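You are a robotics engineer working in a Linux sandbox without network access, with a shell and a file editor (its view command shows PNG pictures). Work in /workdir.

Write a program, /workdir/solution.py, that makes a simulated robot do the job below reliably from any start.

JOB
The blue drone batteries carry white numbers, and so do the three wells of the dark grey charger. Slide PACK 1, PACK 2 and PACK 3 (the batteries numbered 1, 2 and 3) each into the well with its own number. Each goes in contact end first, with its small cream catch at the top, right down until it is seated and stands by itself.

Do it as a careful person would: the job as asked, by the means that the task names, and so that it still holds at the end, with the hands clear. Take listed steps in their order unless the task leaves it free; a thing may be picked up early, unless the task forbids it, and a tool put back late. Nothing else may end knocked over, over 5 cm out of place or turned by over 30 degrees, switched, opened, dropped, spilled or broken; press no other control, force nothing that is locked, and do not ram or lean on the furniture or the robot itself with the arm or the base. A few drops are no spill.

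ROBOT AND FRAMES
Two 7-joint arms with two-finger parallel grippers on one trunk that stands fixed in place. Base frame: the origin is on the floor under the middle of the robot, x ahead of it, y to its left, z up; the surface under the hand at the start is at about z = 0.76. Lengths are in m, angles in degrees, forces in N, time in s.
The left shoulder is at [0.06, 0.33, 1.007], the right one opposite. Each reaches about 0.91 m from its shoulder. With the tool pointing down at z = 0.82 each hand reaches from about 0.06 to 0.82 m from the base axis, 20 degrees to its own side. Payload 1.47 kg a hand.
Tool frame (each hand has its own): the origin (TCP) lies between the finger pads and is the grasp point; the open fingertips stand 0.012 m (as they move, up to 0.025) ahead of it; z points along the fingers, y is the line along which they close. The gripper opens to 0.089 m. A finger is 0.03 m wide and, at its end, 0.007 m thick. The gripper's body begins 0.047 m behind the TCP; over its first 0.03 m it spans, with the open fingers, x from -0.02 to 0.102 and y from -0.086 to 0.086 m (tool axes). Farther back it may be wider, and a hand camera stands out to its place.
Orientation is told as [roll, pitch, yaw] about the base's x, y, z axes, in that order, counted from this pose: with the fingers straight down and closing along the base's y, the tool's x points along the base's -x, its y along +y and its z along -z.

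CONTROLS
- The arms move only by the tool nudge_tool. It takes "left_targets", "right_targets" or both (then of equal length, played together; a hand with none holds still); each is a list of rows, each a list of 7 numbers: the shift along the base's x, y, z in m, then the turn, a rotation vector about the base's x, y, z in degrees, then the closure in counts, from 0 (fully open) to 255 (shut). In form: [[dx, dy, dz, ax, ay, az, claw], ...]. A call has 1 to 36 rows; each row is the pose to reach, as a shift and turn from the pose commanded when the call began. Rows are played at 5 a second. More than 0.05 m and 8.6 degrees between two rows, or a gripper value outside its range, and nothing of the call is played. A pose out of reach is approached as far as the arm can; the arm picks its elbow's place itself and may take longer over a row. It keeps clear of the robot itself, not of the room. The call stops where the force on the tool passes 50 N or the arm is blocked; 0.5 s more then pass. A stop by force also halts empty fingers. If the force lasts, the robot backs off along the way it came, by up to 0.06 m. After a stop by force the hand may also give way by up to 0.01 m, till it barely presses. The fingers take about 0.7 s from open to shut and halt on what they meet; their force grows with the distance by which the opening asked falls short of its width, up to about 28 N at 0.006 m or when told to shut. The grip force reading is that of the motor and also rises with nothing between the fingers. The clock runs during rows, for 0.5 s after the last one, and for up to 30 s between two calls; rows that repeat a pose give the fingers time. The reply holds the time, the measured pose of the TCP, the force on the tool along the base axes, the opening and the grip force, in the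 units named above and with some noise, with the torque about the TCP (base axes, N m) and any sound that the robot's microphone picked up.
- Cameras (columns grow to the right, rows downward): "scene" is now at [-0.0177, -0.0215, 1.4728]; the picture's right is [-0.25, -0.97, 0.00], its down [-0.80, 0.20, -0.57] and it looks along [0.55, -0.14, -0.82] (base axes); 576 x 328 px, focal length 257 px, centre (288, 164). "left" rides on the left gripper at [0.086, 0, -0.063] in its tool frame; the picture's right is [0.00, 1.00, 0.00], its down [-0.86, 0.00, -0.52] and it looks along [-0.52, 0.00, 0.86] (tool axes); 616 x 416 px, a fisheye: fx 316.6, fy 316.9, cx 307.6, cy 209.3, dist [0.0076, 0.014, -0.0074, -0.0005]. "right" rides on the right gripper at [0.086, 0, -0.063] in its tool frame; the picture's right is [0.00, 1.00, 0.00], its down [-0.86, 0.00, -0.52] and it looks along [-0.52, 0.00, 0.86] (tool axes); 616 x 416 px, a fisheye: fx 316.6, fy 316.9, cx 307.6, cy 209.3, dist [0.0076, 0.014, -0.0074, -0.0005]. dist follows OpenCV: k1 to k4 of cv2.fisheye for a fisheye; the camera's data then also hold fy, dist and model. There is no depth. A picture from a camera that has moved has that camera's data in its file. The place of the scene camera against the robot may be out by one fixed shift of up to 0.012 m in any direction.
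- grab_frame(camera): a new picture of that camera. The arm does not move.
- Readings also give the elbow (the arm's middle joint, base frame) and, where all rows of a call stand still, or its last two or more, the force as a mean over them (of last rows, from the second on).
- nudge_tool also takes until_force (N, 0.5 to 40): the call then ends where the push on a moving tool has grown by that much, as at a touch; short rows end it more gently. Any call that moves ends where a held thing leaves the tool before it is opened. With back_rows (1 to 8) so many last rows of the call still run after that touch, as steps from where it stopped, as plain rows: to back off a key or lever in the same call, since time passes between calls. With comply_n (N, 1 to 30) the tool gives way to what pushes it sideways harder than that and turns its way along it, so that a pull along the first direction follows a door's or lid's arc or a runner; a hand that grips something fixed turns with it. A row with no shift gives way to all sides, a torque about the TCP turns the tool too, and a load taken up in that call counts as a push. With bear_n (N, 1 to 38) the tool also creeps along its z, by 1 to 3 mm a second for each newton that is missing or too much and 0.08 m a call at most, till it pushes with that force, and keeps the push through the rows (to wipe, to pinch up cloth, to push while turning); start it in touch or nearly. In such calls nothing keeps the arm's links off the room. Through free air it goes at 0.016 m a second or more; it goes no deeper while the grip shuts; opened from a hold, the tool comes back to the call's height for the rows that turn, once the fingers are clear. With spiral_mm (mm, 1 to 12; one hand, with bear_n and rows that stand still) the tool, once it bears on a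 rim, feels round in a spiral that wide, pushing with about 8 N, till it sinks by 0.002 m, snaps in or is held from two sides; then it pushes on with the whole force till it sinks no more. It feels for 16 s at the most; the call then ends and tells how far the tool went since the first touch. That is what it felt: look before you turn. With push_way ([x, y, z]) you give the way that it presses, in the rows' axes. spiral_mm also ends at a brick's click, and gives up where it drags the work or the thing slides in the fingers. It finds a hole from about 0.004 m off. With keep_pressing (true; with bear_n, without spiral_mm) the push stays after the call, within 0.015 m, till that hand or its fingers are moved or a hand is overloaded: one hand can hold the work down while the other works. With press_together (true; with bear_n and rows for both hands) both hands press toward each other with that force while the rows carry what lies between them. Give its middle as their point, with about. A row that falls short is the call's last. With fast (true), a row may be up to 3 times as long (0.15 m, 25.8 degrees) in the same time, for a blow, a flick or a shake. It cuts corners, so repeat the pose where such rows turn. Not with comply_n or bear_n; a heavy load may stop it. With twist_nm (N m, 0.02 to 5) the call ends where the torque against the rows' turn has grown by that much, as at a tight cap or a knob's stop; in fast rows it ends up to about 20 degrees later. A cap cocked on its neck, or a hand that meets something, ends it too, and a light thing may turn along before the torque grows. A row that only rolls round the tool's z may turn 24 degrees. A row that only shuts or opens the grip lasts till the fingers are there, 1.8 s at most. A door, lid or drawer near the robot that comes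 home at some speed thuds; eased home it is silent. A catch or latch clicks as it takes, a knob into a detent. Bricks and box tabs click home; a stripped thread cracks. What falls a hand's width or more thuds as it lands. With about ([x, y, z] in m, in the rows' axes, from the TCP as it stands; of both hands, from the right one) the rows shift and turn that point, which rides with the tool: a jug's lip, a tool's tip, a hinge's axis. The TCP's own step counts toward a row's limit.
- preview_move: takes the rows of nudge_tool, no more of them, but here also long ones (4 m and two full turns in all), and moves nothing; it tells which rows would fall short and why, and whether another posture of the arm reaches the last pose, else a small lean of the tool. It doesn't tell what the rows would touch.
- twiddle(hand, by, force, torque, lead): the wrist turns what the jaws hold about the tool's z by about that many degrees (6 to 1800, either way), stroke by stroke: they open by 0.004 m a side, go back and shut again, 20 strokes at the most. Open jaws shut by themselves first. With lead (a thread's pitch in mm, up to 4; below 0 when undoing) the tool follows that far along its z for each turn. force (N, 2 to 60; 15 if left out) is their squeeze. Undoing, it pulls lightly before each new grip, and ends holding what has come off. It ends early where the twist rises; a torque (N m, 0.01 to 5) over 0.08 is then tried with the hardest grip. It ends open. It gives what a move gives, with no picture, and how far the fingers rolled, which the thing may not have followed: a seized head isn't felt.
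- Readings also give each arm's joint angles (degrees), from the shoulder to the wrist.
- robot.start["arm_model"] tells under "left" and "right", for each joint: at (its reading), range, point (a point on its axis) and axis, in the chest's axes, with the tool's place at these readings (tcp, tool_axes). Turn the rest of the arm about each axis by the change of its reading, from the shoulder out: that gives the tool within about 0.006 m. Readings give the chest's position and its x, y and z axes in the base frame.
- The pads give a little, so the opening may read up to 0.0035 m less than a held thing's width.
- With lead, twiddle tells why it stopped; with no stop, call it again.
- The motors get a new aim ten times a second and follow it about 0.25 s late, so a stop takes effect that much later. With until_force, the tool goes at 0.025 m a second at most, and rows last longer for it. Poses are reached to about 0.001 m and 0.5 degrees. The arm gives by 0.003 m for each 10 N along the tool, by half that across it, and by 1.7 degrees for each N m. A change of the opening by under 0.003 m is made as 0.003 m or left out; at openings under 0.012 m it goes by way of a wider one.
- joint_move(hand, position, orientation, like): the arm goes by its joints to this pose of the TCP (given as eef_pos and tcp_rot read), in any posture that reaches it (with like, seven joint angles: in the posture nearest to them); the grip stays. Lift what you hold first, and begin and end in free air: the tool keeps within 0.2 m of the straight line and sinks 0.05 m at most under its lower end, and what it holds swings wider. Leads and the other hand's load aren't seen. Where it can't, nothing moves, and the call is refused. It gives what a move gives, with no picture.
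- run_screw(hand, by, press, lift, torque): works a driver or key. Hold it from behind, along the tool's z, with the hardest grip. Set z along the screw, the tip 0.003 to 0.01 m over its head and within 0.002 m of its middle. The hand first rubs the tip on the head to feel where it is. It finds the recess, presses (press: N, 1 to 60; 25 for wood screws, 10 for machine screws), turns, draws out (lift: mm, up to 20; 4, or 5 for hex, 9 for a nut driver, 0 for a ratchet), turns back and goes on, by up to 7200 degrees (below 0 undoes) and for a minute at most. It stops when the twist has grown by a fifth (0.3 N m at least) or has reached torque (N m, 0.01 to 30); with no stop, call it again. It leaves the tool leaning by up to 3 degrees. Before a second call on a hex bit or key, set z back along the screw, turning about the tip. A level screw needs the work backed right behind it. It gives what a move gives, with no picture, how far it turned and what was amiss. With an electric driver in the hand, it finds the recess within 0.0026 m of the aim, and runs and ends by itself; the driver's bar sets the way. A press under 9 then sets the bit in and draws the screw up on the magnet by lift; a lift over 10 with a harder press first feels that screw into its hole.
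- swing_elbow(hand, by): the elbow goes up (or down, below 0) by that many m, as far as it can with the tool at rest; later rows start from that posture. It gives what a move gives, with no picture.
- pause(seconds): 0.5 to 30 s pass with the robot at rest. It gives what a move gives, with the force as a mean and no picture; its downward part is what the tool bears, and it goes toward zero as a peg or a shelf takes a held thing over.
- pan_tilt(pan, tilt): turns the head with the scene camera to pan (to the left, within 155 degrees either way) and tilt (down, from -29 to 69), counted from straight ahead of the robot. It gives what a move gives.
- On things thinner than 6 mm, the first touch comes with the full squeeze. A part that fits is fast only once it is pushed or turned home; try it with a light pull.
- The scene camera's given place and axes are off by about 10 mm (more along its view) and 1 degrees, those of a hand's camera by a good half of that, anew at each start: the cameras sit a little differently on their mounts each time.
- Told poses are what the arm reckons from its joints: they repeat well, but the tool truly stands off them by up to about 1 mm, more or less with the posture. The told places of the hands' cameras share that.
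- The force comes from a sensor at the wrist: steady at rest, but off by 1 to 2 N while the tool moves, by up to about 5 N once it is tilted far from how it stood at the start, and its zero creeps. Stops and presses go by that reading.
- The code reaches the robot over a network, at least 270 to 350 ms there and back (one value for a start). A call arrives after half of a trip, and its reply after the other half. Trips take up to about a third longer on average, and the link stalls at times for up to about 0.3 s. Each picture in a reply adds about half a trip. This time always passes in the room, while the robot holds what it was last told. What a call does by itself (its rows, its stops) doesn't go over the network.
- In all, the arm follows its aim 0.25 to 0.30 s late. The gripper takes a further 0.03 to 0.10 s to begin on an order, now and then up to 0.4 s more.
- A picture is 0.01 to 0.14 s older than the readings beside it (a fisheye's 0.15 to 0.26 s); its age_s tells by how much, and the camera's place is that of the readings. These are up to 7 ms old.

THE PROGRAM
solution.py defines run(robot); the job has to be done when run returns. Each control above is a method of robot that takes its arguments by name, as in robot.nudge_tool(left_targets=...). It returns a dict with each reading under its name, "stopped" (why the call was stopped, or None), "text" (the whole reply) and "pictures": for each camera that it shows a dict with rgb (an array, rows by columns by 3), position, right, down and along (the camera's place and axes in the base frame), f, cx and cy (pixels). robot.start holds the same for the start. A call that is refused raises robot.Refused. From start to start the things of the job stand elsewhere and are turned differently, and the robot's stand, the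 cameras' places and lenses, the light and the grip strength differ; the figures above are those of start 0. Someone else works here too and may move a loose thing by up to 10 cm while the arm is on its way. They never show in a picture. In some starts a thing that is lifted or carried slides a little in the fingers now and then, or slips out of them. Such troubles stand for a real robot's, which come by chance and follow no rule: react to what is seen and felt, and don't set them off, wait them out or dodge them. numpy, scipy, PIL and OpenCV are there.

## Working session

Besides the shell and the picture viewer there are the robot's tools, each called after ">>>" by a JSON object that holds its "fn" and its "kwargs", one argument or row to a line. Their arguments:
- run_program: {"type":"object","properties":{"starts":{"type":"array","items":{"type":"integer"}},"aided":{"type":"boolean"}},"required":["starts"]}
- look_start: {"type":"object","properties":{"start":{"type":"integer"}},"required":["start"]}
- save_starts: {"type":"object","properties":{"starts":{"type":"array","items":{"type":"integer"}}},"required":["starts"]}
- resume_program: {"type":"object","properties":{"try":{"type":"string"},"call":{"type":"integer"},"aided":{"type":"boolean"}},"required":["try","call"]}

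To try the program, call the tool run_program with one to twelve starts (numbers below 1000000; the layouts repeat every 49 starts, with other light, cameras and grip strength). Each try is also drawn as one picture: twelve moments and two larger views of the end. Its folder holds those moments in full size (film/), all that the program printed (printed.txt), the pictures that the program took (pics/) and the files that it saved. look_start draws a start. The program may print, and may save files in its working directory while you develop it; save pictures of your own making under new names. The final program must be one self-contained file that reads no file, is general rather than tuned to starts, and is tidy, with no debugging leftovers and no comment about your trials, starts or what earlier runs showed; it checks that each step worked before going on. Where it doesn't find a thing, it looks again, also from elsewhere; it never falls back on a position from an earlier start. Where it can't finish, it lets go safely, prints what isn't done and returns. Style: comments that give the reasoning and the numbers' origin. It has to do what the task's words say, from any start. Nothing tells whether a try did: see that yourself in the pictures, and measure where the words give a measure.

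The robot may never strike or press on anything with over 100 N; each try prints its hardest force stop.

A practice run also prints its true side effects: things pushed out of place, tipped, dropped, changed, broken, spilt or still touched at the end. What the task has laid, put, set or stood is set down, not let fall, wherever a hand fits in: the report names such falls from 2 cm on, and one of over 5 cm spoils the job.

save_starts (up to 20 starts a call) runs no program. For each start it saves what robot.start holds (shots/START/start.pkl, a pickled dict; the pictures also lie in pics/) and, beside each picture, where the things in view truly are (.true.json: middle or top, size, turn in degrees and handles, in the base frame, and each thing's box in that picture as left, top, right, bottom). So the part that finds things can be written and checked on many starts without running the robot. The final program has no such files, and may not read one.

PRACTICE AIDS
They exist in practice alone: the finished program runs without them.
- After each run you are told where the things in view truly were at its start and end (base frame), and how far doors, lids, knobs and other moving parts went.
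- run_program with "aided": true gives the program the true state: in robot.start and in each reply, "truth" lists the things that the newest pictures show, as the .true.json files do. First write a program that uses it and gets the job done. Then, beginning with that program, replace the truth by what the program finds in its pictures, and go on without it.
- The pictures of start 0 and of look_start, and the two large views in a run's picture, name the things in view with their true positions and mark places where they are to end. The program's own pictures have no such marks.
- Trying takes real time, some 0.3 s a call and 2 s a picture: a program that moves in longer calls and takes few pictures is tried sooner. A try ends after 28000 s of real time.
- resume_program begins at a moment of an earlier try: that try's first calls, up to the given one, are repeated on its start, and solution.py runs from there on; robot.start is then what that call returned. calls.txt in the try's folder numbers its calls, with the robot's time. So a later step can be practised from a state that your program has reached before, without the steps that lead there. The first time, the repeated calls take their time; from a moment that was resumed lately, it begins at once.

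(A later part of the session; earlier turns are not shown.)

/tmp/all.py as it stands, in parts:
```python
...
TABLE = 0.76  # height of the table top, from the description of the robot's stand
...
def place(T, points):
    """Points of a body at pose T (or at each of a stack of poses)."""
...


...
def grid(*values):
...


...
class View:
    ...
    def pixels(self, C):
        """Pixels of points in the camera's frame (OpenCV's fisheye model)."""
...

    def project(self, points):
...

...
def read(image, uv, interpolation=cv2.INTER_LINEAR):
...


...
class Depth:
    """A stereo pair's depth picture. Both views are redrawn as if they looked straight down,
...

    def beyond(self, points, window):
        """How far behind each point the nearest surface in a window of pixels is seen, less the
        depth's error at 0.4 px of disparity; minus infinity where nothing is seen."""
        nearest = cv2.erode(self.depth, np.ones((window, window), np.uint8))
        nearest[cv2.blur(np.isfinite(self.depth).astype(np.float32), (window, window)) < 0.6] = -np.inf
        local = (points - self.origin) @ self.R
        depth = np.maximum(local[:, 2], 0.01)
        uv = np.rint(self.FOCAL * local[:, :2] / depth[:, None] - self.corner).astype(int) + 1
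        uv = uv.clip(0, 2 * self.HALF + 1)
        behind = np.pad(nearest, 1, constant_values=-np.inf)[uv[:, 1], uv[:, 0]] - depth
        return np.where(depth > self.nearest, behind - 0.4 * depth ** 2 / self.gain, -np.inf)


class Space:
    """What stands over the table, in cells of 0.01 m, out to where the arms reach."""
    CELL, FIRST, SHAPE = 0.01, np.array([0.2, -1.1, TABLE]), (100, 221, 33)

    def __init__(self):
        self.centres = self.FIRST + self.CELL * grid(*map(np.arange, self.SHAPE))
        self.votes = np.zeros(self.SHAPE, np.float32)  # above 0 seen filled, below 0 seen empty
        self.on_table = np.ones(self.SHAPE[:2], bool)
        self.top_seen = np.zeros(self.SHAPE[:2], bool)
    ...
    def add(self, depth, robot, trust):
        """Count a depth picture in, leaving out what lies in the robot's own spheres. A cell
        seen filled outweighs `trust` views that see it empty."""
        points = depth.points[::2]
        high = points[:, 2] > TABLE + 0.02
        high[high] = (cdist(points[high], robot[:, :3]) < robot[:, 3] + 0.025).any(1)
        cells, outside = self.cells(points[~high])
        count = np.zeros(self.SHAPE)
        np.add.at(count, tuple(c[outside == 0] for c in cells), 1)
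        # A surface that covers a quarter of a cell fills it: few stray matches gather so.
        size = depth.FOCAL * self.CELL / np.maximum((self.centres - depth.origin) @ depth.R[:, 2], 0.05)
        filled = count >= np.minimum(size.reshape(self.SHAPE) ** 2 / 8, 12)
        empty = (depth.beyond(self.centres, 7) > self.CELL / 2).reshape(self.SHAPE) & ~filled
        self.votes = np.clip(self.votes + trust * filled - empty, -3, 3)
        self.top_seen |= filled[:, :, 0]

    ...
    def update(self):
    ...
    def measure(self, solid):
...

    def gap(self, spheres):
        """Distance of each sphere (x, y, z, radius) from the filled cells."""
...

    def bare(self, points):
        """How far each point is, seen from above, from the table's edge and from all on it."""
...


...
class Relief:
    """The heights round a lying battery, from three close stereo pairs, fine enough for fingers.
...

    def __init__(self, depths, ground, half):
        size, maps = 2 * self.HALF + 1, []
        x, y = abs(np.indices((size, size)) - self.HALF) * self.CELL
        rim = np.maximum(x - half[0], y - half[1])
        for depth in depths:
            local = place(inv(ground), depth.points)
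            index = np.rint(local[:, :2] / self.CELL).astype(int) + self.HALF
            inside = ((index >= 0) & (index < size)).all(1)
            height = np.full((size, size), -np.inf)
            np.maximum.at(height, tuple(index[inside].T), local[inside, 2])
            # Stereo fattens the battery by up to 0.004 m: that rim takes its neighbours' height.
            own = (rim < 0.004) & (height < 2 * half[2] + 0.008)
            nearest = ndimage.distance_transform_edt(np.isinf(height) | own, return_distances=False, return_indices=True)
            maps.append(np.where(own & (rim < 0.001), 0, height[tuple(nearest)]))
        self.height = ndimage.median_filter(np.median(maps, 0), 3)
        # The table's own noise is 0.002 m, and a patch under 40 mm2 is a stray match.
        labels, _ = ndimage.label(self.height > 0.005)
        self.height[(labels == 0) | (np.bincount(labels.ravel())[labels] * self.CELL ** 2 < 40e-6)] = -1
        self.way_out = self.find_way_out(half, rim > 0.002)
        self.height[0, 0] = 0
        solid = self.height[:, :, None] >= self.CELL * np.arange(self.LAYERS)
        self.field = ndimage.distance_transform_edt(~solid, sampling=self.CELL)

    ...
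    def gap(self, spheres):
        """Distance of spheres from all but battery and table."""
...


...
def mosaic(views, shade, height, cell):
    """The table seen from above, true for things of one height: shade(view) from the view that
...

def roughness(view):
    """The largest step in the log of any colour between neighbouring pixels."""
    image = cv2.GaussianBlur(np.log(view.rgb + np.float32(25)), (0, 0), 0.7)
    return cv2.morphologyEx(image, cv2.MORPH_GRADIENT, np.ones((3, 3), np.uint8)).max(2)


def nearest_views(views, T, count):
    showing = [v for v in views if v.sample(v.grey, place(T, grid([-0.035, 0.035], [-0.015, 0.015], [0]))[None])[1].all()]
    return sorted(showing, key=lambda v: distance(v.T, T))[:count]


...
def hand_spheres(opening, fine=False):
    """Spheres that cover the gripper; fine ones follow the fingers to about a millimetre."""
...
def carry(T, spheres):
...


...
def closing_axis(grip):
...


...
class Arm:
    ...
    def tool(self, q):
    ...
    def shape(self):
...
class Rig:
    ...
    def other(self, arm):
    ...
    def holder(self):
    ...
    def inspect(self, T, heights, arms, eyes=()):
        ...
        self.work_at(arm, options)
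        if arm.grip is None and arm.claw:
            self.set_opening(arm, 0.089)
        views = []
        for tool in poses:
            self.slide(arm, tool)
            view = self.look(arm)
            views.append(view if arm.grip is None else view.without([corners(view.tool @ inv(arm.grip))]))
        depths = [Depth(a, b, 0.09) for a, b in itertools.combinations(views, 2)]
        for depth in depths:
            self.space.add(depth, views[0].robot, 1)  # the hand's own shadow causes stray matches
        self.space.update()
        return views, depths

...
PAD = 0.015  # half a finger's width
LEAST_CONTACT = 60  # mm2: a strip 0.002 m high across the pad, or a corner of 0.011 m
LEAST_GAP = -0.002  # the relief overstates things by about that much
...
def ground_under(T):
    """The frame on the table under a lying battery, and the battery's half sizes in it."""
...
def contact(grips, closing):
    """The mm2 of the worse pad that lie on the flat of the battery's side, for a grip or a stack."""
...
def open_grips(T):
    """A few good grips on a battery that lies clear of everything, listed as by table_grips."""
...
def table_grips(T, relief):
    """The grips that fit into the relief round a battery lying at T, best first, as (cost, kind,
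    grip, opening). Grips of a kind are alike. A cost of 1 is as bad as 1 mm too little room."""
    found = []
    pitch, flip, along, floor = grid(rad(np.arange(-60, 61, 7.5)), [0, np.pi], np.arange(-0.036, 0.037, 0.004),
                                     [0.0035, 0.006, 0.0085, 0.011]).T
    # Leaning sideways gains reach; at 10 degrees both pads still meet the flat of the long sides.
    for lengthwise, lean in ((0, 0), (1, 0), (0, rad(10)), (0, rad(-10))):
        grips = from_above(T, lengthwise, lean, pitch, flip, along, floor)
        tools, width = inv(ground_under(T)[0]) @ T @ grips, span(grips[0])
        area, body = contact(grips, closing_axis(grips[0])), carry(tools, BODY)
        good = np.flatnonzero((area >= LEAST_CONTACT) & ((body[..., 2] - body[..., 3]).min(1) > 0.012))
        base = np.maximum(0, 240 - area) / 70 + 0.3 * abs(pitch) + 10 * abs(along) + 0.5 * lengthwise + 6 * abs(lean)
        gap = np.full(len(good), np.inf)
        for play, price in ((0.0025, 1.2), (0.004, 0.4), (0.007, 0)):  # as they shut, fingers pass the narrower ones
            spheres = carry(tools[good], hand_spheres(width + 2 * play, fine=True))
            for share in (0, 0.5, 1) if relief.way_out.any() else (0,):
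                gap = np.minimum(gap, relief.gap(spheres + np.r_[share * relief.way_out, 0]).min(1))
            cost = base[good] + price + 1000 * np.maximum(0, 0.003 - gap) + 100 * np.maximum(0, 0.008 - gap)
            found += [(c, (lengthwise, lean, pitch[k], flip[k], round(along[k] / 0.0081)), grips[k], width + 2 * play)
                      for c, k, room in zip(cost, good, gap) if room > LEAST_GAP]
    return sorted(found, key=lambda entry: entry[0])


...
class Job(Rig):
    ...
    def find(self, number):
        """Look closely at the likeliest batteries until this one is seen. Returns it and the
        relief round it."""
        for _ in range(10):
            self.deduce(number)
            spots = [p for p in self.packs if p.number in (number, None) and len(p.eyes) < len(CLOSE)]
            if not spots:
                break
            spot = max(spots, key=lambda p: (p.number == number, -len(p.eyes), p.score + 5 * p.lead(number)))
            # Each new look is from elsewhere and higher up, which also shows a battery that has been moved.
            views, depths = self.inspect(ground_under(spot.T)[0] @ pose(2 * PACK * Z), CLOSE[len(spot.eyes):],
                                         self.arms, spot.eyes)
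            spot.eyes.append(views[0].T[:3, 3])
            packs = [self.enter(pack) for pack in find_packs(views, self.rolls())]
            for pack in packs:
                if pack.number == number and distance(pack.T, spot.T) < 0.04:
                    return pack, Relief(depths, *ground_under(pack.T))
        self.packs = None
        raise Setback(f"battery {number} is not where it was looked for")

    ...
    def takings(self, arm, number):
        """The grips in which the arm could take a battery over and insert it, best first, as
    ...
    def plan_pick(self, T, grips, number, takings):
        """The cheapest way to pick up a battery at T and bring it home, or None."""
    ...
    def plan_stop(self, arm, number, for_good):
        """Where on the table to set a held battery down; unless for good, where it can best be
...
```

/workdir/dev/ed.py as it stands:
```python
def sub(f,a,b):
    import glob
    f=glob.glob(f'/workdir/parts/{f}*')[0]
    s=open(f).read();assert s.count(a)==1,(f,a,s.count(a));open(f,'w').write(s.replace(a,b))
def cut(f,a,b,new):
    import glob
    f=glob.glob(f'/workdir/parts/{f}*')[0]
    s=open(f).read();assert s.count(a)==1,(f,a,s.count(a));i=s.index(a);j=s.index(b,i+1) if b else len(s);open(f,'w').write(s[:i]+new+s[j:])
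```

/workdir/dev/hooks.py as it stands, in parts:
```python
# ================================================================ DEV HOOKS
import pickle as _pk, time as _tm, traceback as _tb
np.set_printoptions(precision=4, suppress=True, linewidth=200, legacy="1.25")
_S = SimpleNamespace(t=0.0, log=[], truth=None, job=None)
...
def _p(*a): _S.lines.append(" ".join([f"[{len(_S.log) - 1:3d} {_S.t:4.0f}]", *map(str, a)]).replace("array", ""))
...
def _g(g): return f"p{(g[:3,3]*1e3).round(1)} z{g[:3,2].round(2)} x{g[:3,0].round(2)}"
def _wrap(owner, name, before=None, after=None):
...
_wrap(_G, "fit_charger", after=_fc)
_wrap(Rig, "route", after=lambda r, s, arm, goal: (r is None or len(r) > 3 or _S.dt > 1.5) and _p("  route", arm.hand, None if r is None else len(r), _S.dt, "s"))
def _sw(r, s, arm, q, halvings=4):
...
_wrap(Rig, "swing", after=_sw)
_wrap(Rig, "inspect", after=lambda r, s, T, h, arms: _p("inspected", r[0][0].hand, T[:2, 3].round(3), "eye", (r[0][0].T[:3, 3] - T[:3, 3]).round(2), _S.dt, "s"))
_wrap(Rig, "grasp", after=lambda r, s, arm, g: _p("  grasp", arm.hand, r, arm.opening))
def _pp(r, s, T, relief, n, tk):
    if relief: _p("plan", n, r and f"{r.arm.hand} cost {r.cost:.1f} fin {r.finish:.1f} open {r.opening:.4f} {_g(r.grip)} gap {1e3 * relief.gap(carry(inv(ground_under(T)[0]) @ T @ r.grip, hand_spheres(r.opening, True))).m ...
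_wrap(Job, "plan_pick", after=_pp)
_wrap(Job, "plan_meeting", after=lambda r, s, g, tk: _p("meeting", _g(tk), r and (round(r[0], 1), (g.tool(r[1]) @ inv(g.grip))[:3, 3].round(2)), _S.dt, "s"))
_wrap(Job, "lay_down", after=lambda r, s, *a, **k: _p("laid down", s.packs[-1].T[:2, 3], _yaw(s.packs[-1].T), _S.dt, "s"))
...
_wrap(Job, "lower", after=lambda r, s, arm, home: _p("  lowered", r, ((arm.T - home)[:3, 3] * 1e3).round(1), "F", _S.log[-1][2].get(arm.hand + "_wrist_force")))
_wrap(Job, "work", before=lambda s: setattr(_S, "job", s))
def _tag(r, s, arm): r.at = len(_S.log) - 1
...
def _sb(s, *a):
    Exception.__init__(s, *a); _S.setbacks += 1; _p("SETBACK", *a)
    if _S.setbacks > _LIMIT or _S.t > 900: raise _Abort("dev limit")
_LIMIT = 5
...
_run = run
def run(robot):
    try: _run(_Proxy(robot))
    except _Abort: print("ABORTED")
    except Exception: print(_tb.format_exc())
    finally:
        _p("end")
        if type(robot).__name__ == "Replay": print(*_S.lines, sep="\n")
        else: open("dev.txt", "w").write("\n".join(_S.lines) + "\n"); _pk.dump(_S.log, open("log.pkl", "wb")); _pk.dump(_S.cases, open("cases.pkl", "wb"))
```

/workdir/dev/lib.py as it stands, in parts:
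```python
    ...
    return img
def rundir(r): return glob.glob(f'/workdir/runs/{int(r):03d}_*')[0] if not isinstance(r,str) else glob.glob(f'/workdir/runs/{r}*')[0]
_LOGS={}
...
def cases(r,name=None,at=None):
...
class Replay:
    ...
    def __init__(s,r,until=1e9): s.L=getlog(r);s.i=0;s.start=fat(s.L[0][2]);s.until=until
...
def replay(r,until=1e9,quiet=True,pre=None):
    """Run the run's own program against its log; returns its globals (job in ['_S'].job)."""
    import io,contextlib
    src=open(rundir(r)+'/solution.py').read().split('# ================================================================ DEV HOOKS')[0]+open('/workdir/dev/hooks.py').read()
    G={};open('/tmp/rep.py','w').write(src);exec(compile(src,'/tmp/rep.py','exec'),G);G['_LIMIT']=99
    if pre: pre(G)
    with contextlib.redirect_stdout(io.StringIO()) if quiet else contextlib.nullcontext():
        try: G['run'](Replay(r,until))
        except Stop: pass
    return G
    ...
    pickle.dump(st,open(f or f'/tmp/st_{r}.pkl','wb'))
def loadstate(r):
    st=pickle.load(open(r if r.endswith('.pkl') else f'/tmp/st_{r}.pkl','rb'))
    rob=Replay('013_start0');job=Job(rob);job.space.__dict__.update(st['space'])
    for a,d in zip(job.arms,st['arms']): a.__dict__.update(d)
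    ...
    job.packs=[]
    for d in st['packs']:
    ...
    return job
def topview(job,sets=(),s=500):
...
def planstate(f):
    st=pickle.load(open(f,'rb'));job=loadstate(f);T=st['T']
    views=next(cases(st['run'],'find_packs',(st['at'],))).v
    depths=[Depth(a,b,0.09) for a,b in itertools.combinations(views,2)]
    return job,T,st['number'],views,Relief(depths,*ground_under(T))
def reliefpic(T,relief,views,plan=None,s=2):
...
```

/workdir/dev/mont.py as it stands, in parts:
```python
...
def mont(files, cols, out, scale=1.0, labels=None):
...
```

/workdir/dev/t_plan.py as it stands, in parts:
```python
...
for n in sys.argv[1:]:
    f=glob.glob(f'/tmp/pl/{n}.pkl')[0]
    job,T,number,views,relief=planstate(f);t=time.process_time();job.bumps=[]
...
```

View /workdir/v/a.png

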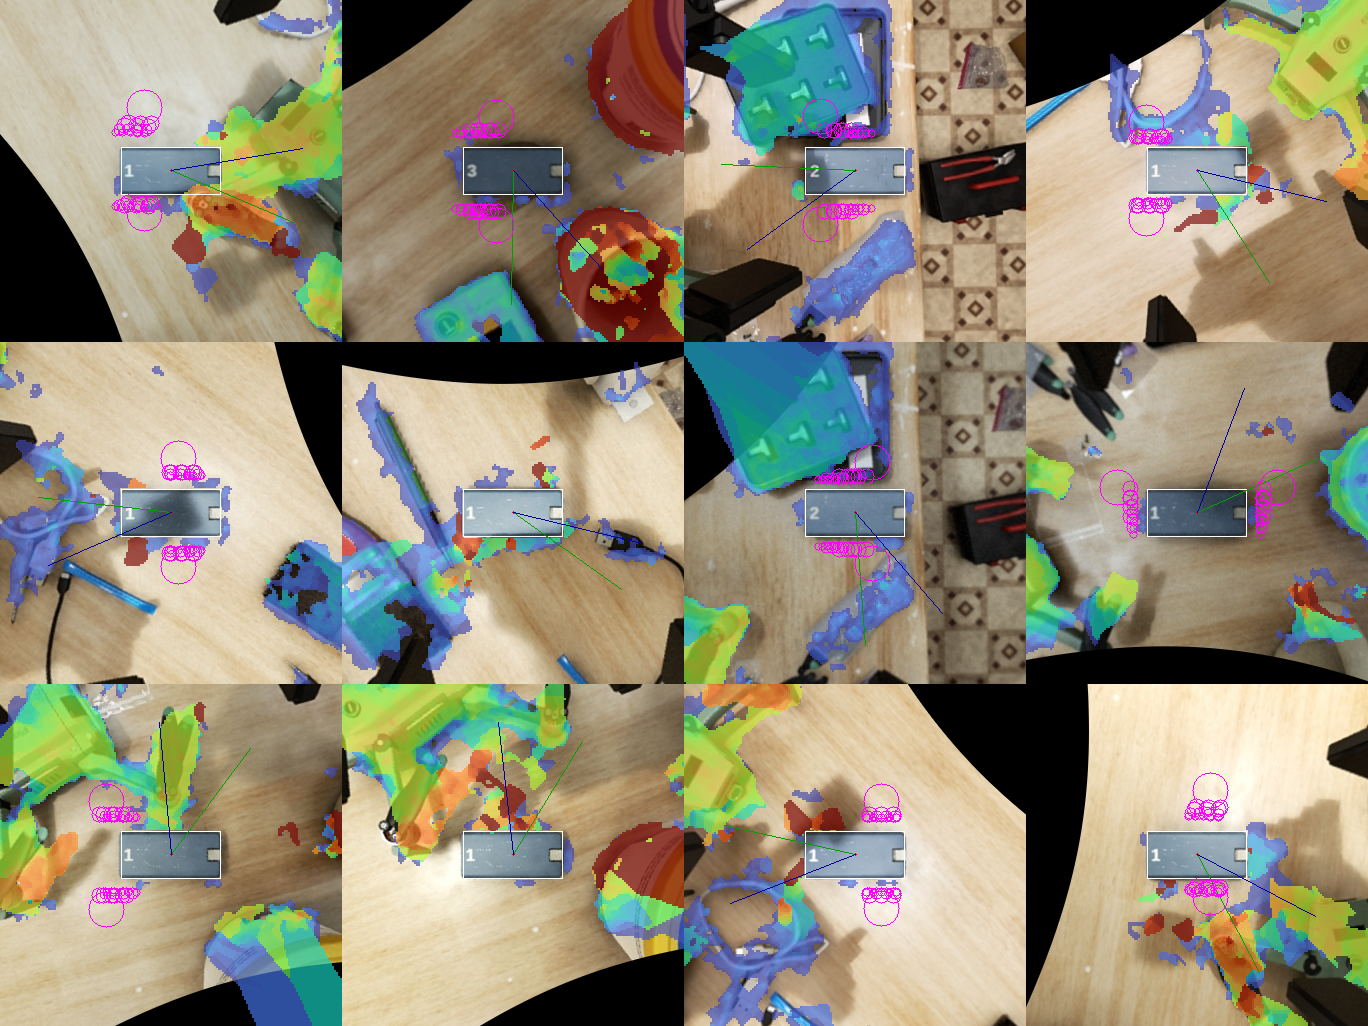

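```bash
cd /workdir && cat > /tmp/e.py <<'E'
exec(open('/workdir/dev/ed.py').read())
cut('p4','    def beyond(self, points, window):','class Space:','''    def behind(self, image, points):
        """How far behind each point a depth image's surface lies, the point's own depth, and
        what one pixel of disparity amounts to there."""
        local = (points - self.origin) @ self.R
        depth = np.maximum(local[:, 2], 0.01)
        uv = (np.rint(self.FOCAL * local[:, :2] / depth[:, None] - self.corner).astype(int) + 1).clip(0, 2 * self.HALF + 1)
        return np.pad(image, 1, constant_values=-np.inf)[uv[:, 1], uv[:, 0]] - depth, depth, depth ** 2 / self.gain

    def sees_past(self, points, by):
        """Which points lie at least so far before all that is seen within 3 px of them."""
        nearest = cv2.erode(self.depth, np.ones((7, 7), np.uint8))
        nearest[cv2.blur(np.isfinite(self.depth).astype(np.float32), (7, 7)) < 0.6] = -np.inf
        behind, depth, pixel = self.behind(nearest, points)
        return (depth > self.nearest) & (behind > by + 0.4 * pixel)

    def confirms(self, points):
        behind, _, pixel = self.behind(self.depth, points)
        return abs(behind) < 0.6 * pixel


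def close_depths(views):
    """The depths from all pairs of three views. The hand's shadow moves between the views and
    causes false matches, so only points that two pairs agree on are kept."""
    depths = [Depth(a, b, 0.09) for a, b in itertools.combinations(views, 2)]
    for depth in depths:
        depth.points = depth.points[np.any([other.confirms(depth.points) for other in depths if other is not depth], 0)]
    return depths


''')
sub('p4','(depth.beyond(self.centres, 7) > self.CELL / 2).reshape(self.SHAPE)','depth.sees_past(self.centres, self.CELL / 2).reshape(self.SHAPE)')
sub('p7','depths = [Depth(a, b, 0.09) for a, b in itertools.combinations(views, 2)]','depths = close_depths(views)')
sub('p7',"  # the hand's own shadow causes stray matches","")
sub('p8','np.maximum(0, 240 - area) / 70','500 / np.minimum(area.clip(1), 250) - 2')
sub('p8','(area >= LEAST_CONTACT)','(area >= 1.25 * LEAST_CONTACT)')
sub('p8','LEAST_CONTACT = 60  # mm2: a strip 0.002 m high across the pad, or a corner of 0.011 m','LEAST_CONTACT = 45  # mm2: a strip 0.0015 m high across the pad, or a corner of 0.01 m')
E
python /tmp/e.py; sed -i 's/depths=\[Depth(a,b,0.09) for a,b in itertools.combinations(views,2)\]/depths=close_depths(views)/' dev/lib.py; python dev/t_plan.py 013_start7_63 013_start9_238 013_start3_159 013_start3_68 013_start2_59 013_start2_83 013_start11_149 013_start11_62 013_start4_59 013_start4_82 013_start6_67 013_start8_134
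```

```text
013_start7_63 1628 [0.    0.015 0.   ] right cost 14.2 fin 6.0 open 0.0430 p[-22.   4.  24.] z[-0.26 -0.17 -0.95] gap 3.9 area 84.0 0.4 0.2
013_start9_238 4160 [0. 0. 0.] right cost 16.1 fin 6.0 open 0.0880 p[ 0. 13. 18.] z[-0.    0.38 -0.92] gap 1.4 area 92.0 0.2 0.3
013_start3_159 5165 [0. 0. 0.] left cost 15.0 fin 6.0 open 0.0490 p[-5.  0. 24.] z[ 0.71 -0.   -0.71] gap 0.9 area 112.0 0.2 0.5
013_start3_68 3034 [0. 0. 0.] left cost 7.2 fin 4.3 open 0.0430 p[-19.  -0.  25.] z[ 0.13  0.   -0.99] gap 2.6 area 168.0 0.3 0.3
013_start2_59 5305 [0. 0. 0.] right cost 6.4 fin 3.9 open 0.0490 p[-1. -0. 25.] z[-0.13  0.   -0.99] gap 3.6 area 168.0 0.3 0.7
013_start2_83 2180 [0. 0. 0.] right cost 16.4 fin 6.0 open 0.0820 p[-0. -8. 17.] z[ 0.    0.71 -0.71] gap -1.9 area 136.0 0.3 1.0
013_start11_149 5508 [0. 0. 0.] right cost 9.9 fin 6.0 open 0.0880 p[  0. -11.  17.] z[-0.    0.61 -0.79] gap 9.1 area 128.0 0.3 0.6
013_start11_62 2902 [0. 0. 0.] right cost 7.5 fin 3.3 open 0.0880 p[ 0.  3. 19.] z[-0.   -0.61 -0.79] gap 7.8 area 104.0 0.3 0.4
013_start4_59 2487 [0. 0. 0.] right cost 4.0 fin 2.0 open 0.0490 p[-36.  -0.  18.] z[-0.  0. -1.] gap 4.4 area 168.0 0.3 0.4
013_start4_82 2182 [0. 0. 0.] right cost 4.8 fin 2.0 open 0.0490 p[-8.  0. 23.] z[-0. -0. -1.] gap 2.7 area 240.0 0.3 0.5
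013_start6_67 3185 [0. 0. 0.] right cost 7.0 fin 6.0 open 0.0490 p[20.  0. 23.] z[-0. -0. -1.] gap 6.8 area 240.0 0.3 0.7
013_start8_134 5094 [0. 0. 0.] right cost 2.7 fin 1.9 open 0.0490 p[-18.   0.  21.] z[-0.26 -0.   -0.97] gap 5.4 area 244.0 0.3 0.4
```

View /workdir/v/a.png

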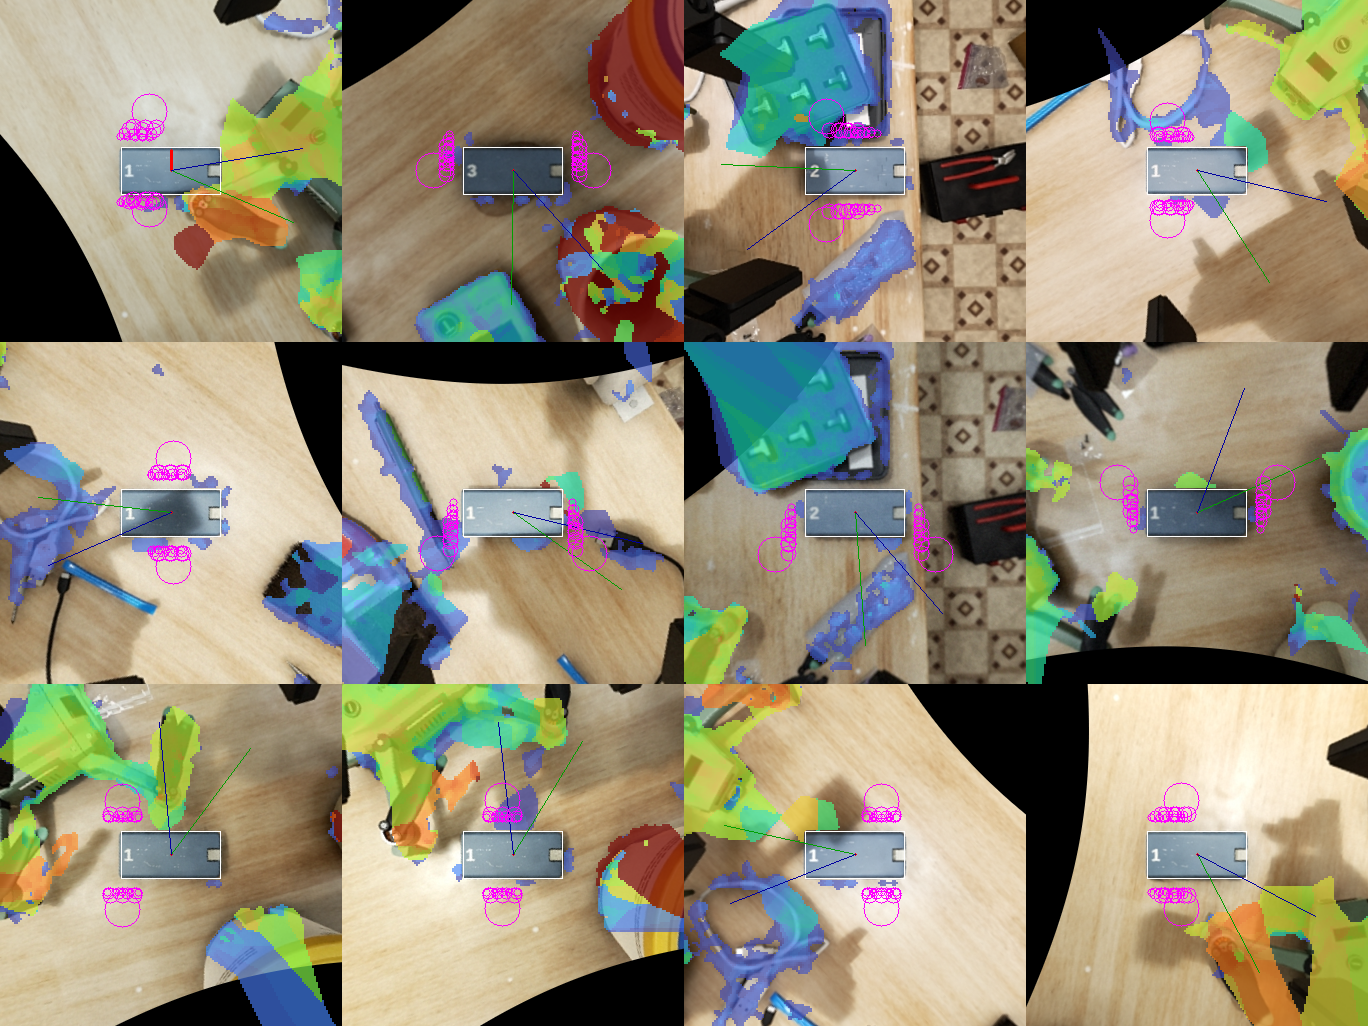

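```bash
cd /workdir && cat > /tmp/e.py <<'E'
exec(open('/workdir/dev/ed.py').read())
cut('p4','def close_depths(views):','class Space:','''def bare_wood(view, on_table):
    """Which pixels show the table: no outline runs there, and but for shade or glare they have
    the colour of some points that are known to lie on it."""
    logs = cv2.GaussianBlur(np.log(view.rgb + np.float32(15)), (0, 0), 1)
    red, green, blue = np.moveaxis(logs - np.median(read(logs, view.project(on_table[None])), (0, 1)), 2, 0)
    pale = blue - red  # glare and shade shift blue against red, and green by 0.4 of that
    wood = (abs(pale) < 0.33) & (abs(green - red - 0.4 * pale) < 0.07) & (red > -1) & (roughness(view) < 0.25)
    return cv2.morphologyEx(wood.astype(np.uint8), cv2.MORPH_OPEN, np.ones((5, 5), np.uint8))


def close_depths(views):
    """The depths from all pairs of three views. The hand's shadow moves between the views and
    causes false matches, so a point counts only if two pairs agree on it, and a raised one only
    if it does not look like the table."""
    depths = [Depth(a, b, 0.09) for a, b in itertools.combinations(views, 2)]
    for depth in depths:
        depth.points = depth.points[np.any([other.confirms(depth.points) for other in depths if other is not depth], 0)]
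    points = np.concatenate([depth.points[::40] for depth in depths])
    for view in views:
        view.wood = bare_wood(view, points[np.argsort(abs(points[:, 2] - TABLE))[:1500]])
    for depth in depths:
        depth.points = depth.points[(depth.points[:, 2] < TABLE + 0.003) | ~shows_wood(views, depth.points)]
    return depths


def shows_wood(views, points):
    """Which points lie in front of bare table, or on it, for at least two of the views."""
    votes = 0
    for view in views:
        column, row = np.clip(np.rint(view.project(points)), 0, np.array(view.wood.shape[::-1]) - 1).astype(int).T
        votes += (view.wood & view.free)[row, column]
    return votes >= 2


''')
cut('p5','def roughness(view):','def nearest_views(','')
sub('p4','def bare_wood(','''def roughness(view):
    """The largest step in the log of any colour between neighbouring pixels."""
    image = cv2.GaussianBlur(np.log(view.rgb + np.float32(25)), (0, 0), 0.7)
    return cv2.morphologyEx(image, cv2.MORPH_GRADIENT, np.ones((3, 3), np.uint8)).max(2)


def bare_wood(''')
sub('p4','''    def __init__(self, depths, ground, half):
        size, maps = 2 * self.HALF + 1, []
        x, y = abs(np.indices((size, size)) - self.HALF) * self.CELL
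        rim = np.maximum(x - half[0], y - half[1])
''','''    def __init__(self, views, depths, ground, half):
        size, maps = 2 * self.HALF + 1, []
        cells = grid(*[np.arange(size) - self.HALF] * 2, [0]) * self.CELL
        rim = (abs(cells) - half)[:, :2].max(1).reshape(size, size)
        wood = shows_wood(views, place(ground, cells)).reshape(size, size)
''')
sub('p4','height = np.full((size, size), -np.inf)\n','height = np.where(wood, 0, -np.inf)\n')
sub('p4','''            # Stereo fattens the battery by up to 0.004 m: that rim takes its neighbours' height.
            own = (rim < 0.004) & (height < 2 * half[2] + 0.008)''','''            # Stereo fattens the battery by up to 0.003 m: that rim takes its neighbours' height.
            own = (rim < 0.003) & (height < 2 * half[2] + 0.008)''')
sub('p9','Relief(depths, *ground_under','Relief(views, depths, *ground_under')
E
python /tmp/e.py; sed -i 's/Relief(depths,\*/Relief(views,depths,*/' dev/lib.py; python dev/t_plan.py 013_start7_63 013_start9_238 013_start3_159 013_start3_68 013_start2_59 013_start2_83 013_start11_149 013_start11_62 013_start4_59 013_start4_82 013_start6_67 013_start8_134
```

```text
013_start7_63 2088 [0.0039 0.0145 0.    ] right cost 14.1 fin 6.0 open 0.0490 p[-26.   4.  24.] z[-0.26 -0.17 -0.95] gap 18.4 area 76.0 0.3 0.3
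013_start9_238 5151 [0. 0. 0.] right cost 7.5 fin 3.4 open 0.0490 p[-11.   0.  22.] z[-0.38 -0.   -0.92] gap 7.9 area 220.0 0.2 0.3
013_start3_159 5912 [0. 0. 0.] left cost 15.0 fin 6.0 open 0.0490 p[-5.  0. 24.] z[ 0.71 -0.   -0.71] gap 0.9 area 112.0 0.3 0.5
013_start3_68 7538 [0. 0. 0.] left cost 4.4 fin 3.4 open 0.0490 p[-22.  -0.  21.] z[ 0.26  0.   -0.97] gap 6.4 area 268.0 0.3 0.7
013_start2_59 8148 [0. 0. 0.] right cost 3.3 fin 3.0 open 0.0490 p[-14.  -0.  21.] z[ 0.26  0.   -0.97] gap 39.5 area 268.0 0.3 1.0
013_start2_83 8148 [0. 0. 0.] right cost 9.1 fin 6.0 open 0.0490 p[27. -0. 21.] z[-0.79  0.   -0.61] gap 34.8 area 160.0 0.3 2.8
013_start11_149 6683 [0. 0. 0.] right cost 8.1 fin 6.0 open 0.0490 p[29. -0. 19.] z[-0.87  0.   -0.5 ] gap 4.0 area 176.0 0.3 0.7
013_start11_62 7717 [0. 0. 0.] right cost 7.7 fin 6.0 open 0.0880 p[ 0.  1. 17.] z[-0.   -0.5  -0.87] gap 22.4 area 180.0 0.3 0.5
013_start4_59 5117 [0. 0. 0.] right cost 2.8 fin 2.0 open 0.0490 p[-28.  -0.  18.] z[-0.  0. -1.] gap 5.8 area 264.0 0.3 0.4
013_start4_82 3463 [0. 0. 0.] right cost 3.2 fin 2.0 open 0.0490 p[-16.   0.  21.] z[-0. -0. -1.] gap 8.4 area 300.0 0.3 0.5
013_start6_67 8129 [0. 0. 0.] right cost 2.4 fin 2.1 open 0.0490 p[-11.   0.  20.] z[ 0.13 -0.   -0.99] gap 24.0 area 320.0 0.3 1.0
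013_start8_134 6559 [0. 0. 0.] right cost 2.6 fin 1.9 open 0.0490 p[-17.   0.  20.] z[-0.13 -0.   -0.99] gap 8.6 area 320.0 0.3 0.4
```

View /workdir/v/a.png

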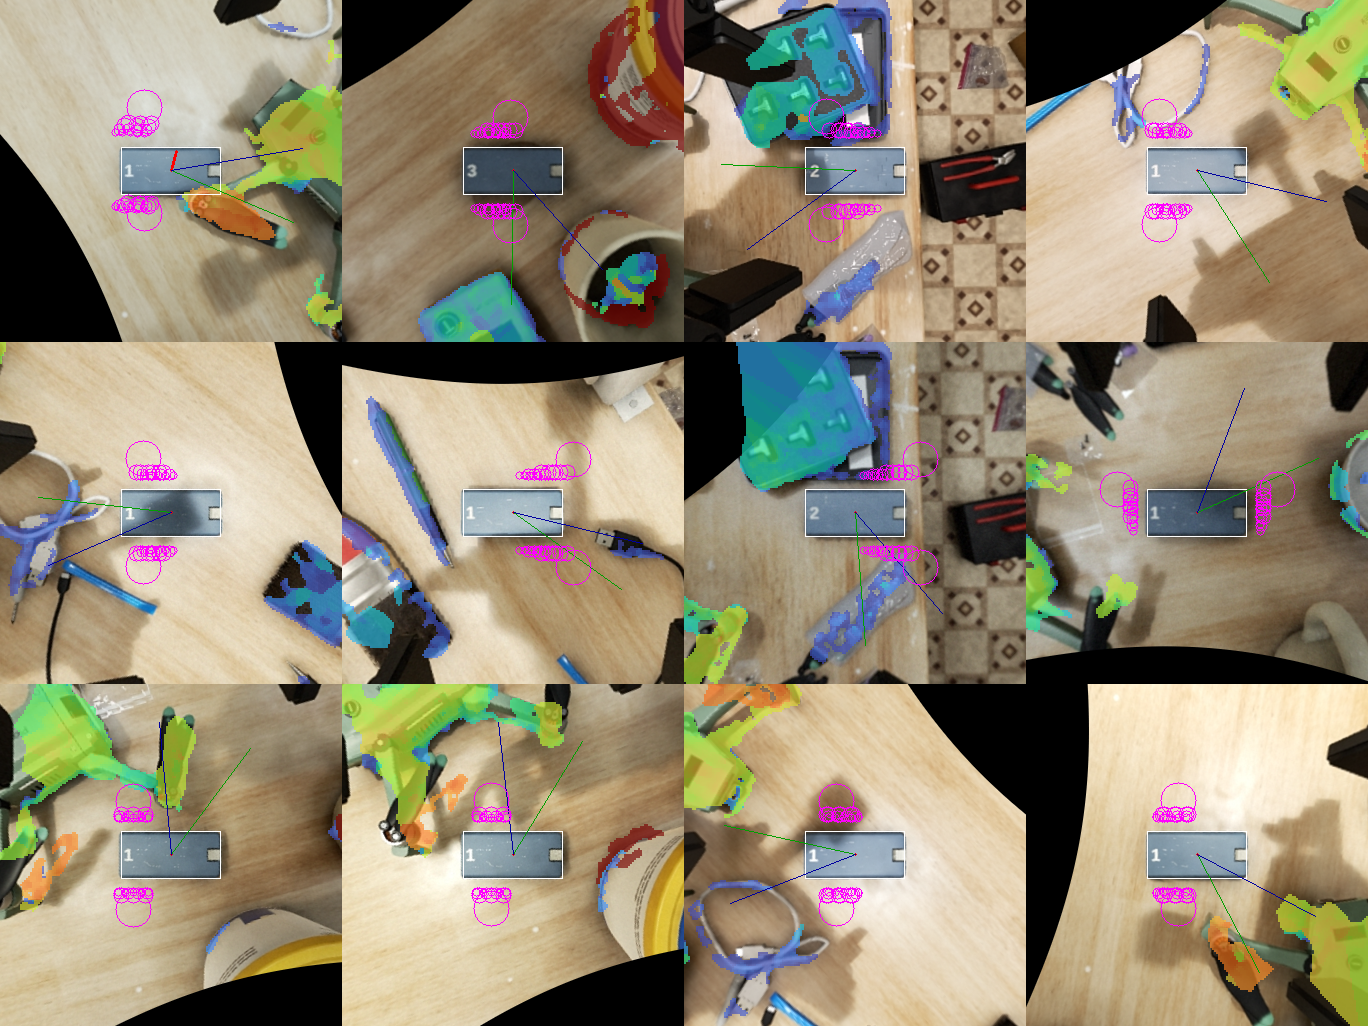

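```bash
cd /workdir && cat > /tmp/e.py <<'E'
exec(open('/workdir/dev/ed.py').read())
sub('p4','def __init__(self, views, depths, ground, half):','def __init__(self, space, views, depths, ground, half):')
sub('p4','''        self.way_out = self.find''','''        # Things of the table's colour show only in the coarse map; the tall ones matter.
        tall = ndimage.binary_erosion(ndimage.binary_fill_holes(space.solid[:, :, 8:].any(2)))
        self.height[tall[space.cells(place(ground, cells))[0][:2]].reshape(size, size) & (rim > 0.003)] = 0.08
        self.way_out = self.find''')
sub('p9','Relief(views, depths,','Relief(self.space, views, depths,')
s=open('dev/hooks.py').read()
i=s.index('def _pp(');j=s.index('_wrap(Job, "plan_pick"')
s=s[:i]+'''_S.relief = None
_wrap(_G, "table_grips", before=lambda T, relief: setattr(_S, "relief", relief))
def _state(s, **k):
    sp = {n: v for n, v in s.space.__dict__.items() if n not in ("centres", "field")}
    st = dict(space=sp, arms=[a.__dict__ for a in s.arms], goal=None, charger=s.charger, wells=s.wells, seated=s.seated, packs=[p.__dict__ for p in s.packs or []], at=len(_S.log) - 1, **k)
    if _S.live: _gz.open(f"st_{st['at']}.gz", "wb", 3).write(_pk.dumps(st))
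def _pp(r, s, T, grips, n, tk):
    relief, _S.relief = _S.relief, None
    if relief:
        _state(s, T=T, number=n)
        _p("plan", n, r and f"{r.arm.hand} cost {r.cost:.1f} fin {r.finish:.1f} open {r.opening*1e3:.0f} {_g(r.grip)} gap {1e3 * relief.gap(carry(inv(ground_under(T)[0]) @ T @ r.grip, hand_spheres(r.opening, True))).min():.1f} area {contact(r.grip, closing_axis(r.grip)):.0f}", *(["OUT", (relief.way_out * 1e3).round()] if relief.way_out.any() else []), "takings", {a.hand: [round(float(c[0]), 1) for c in t[:2]] for a, t in tk.items()}, _S.dt, "s")
'''+s[j:]
s=s.replace('import pickle as _pk,','import gzip as _gz, pickle as _pk,')
s=s.replace('lambda r, s, g, tk: _p("meeting"','lambda r, s, g, tk, on: _p("meeting"')
s=s.replace('''lambda r, s, arm, goal: (r is None or len(r) > 3 or _S.dt > 1.5)''','''lambda r, s, arm, goal: (r is None or len(r) > 4 or _S.dt > 3)''')
s=s.replace('lambda r, s, T, h, arms: _p("inspected"','lambda r, s, T, *a: _p("inspected"')
s=s.replace('''_p("SETBACK", *a)\n''','''_p("SETBACK", *a); _S.job.space and _state(_S.job, why=a)\n''')
s=s.replace('''def run(robot):\n''','''def run(robot):\n    _S.live = type(robot).__name__ != "Replay"\n''')
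s=s.replace('_wrap(Job, "work"','_wrap(Router, "any_route", after=lambda r, s: _p("  rrt", s.arm.hand, None if r is None else s.arm.tool(r)[:, :3, 3].round(2).tolist()))\n_wrap(Job, "work"')
open('dev/hooks.py','w').write(s)
s=open('dev/lib.py').read()
s=s.replace('Relief(views,depths,','Relief(job.space,views,depths,')
s=s.replace('''    st=pickle.load(open(r if r.endswith('.pkl') else f'/tmp/st_{r}.pkl','rb'))
''','''    st=readstate(r)
''').replace('''job.space.__dict__.update(st['space'])''','''job.space.__dict__.update(st['space']);job.space.measure(job.space.solid)''')
s=s.replace("st=pickle.load(open(f,'rb'));job=loadstate(f)","st=readstate(f);job=loadstate(f)")
s=s.replace('def loadstate(r):','''def readstate(r):
    import gzip,os
    if r.endswith('.pkl'): return pickle.load(open(r,'rb'))
    if os.path.exists(f'/tmp/st_{r}.pkl'): return pickle.load(open(f'/tmp/st_{r}.pkl','rb'))
    if os.path.exists(f'/tmp/pl/{r}.pkl'): return pickle.load(open(f'/tmp/pl/{r}.pkl','rb'))
    run,at=r.rsplit('_',1);st=pickle.load(gzip.open(f'/workdir/runs/{run}/st_{at}.gz'));st['run']=run;return st
def loadstate(r):''')
s=s.replace("def rundir(r): return glob.glob(f'/workdir/runs/{int(r):03d}_*')[0] if not isinstance(r,str) else glob.glob(f'/workdir/runs/{r}*')[0]","def rundir(r): return f'/workdir/runs/{r}'")
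open('dev/lib.py','w').write(s)
s=open('dev/t_plan.py').read().replace("f=glob.glob(f'/tmp/pl/{n}.pkl')[0]","f=n");open('dev/t_plan.py','w').write(s)
E
python /tmp/e.py; python dev/t_plan.py 013_start9_238 013_start11_62 013_start4_59 013_start4_82 | cut -c1-150; cat > /tmp/a.py <<'E'
exec(open('/workdir/dev/lib.py').read())
ims=[cv2.imread('v/a.png')]
for r,at in (('013_start11',46),('013_start6',45)):
    job=loadstate(r);arm=job.holder()
    views=next(cases(r,'find_packs',(at,))).v
    job.space.plain = ndimage.maximum_filter(mosaic(views, roughness, TABLE, Space.CELL / 4)[0].T, 4)[::4, ::4] < 0.25;job.space.measure(job.space.solid)
    S=[]
    for k in range(3):
        t=time.process_time();p=job.plan_stop(arm,1 if r.endswith('6') else 2,False)
        if p: 
            T=p[0];pl=job.plan_pick(T,open_grips(T),2,{a:job.takings(a,2) for a in job.arms});print(r,T[:2,3],round(p[1][0][0],1),job.space.bare(T[:3,3]),pl and (pl.arm.hand,pl.cost),round(time.process_time()-t,1));S.append((carry(T@arm.grip,arm.shape()),(0,0,255)))
        else: print(r,None)
    ims.append(topview(job,S,300))
mont([ims[0],np.hstack(ims[1:])],1,'v/a.png')
E
python /tmp/a.py
```

```text
013_start9_238 4949 [0. 0. 0.] right cost 7.6 fin 3.4 open 0.0490 p[-11.   0.  22.] z[-0.38 -0.   -0.92] gap 6.4 area 220.0 0.2 0.3
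013_start11_62 7683 [0. 0. 0.] right cost 7.7 fin 6.0 open 0.0880 p[ 0.  1. 17.] z[-0.   -0.5  -0.87] gap 22.4 area 180.0 0.3 0.5
013_start4_59 3140 [0. 0. 0.] right cost 2.8 fin 2.0 open 0.0490 p[-28.  -0.  18.] z[-0.  0. -1.] gap 5.8 area 264.0 0.2 0.3
013_start4_82 3250 [0. 0. 0.] right cost 3.2 fin 2.0 open 0.0490 p[-16.   0.  21.] z[-0. -0. -1.] gap 8.4 area 300.0 0.2 0.5
013_start11 None
013_start11 None
013_start11 None
013_start6 [ 0.6  -0.67] 0.6 0.04 ('right', np.float64(3.169963304152194)) 0.8
013_start6 [ 0.54 -0.2 ] 0.7 0.06324555320336758 ('right', np.float64(3.518574938933967)) 1.1
013_start6 [ 0.52 -0.21] 0.7 0.07 ('right', np.float64(3.0372570496360702)) 0.9
```

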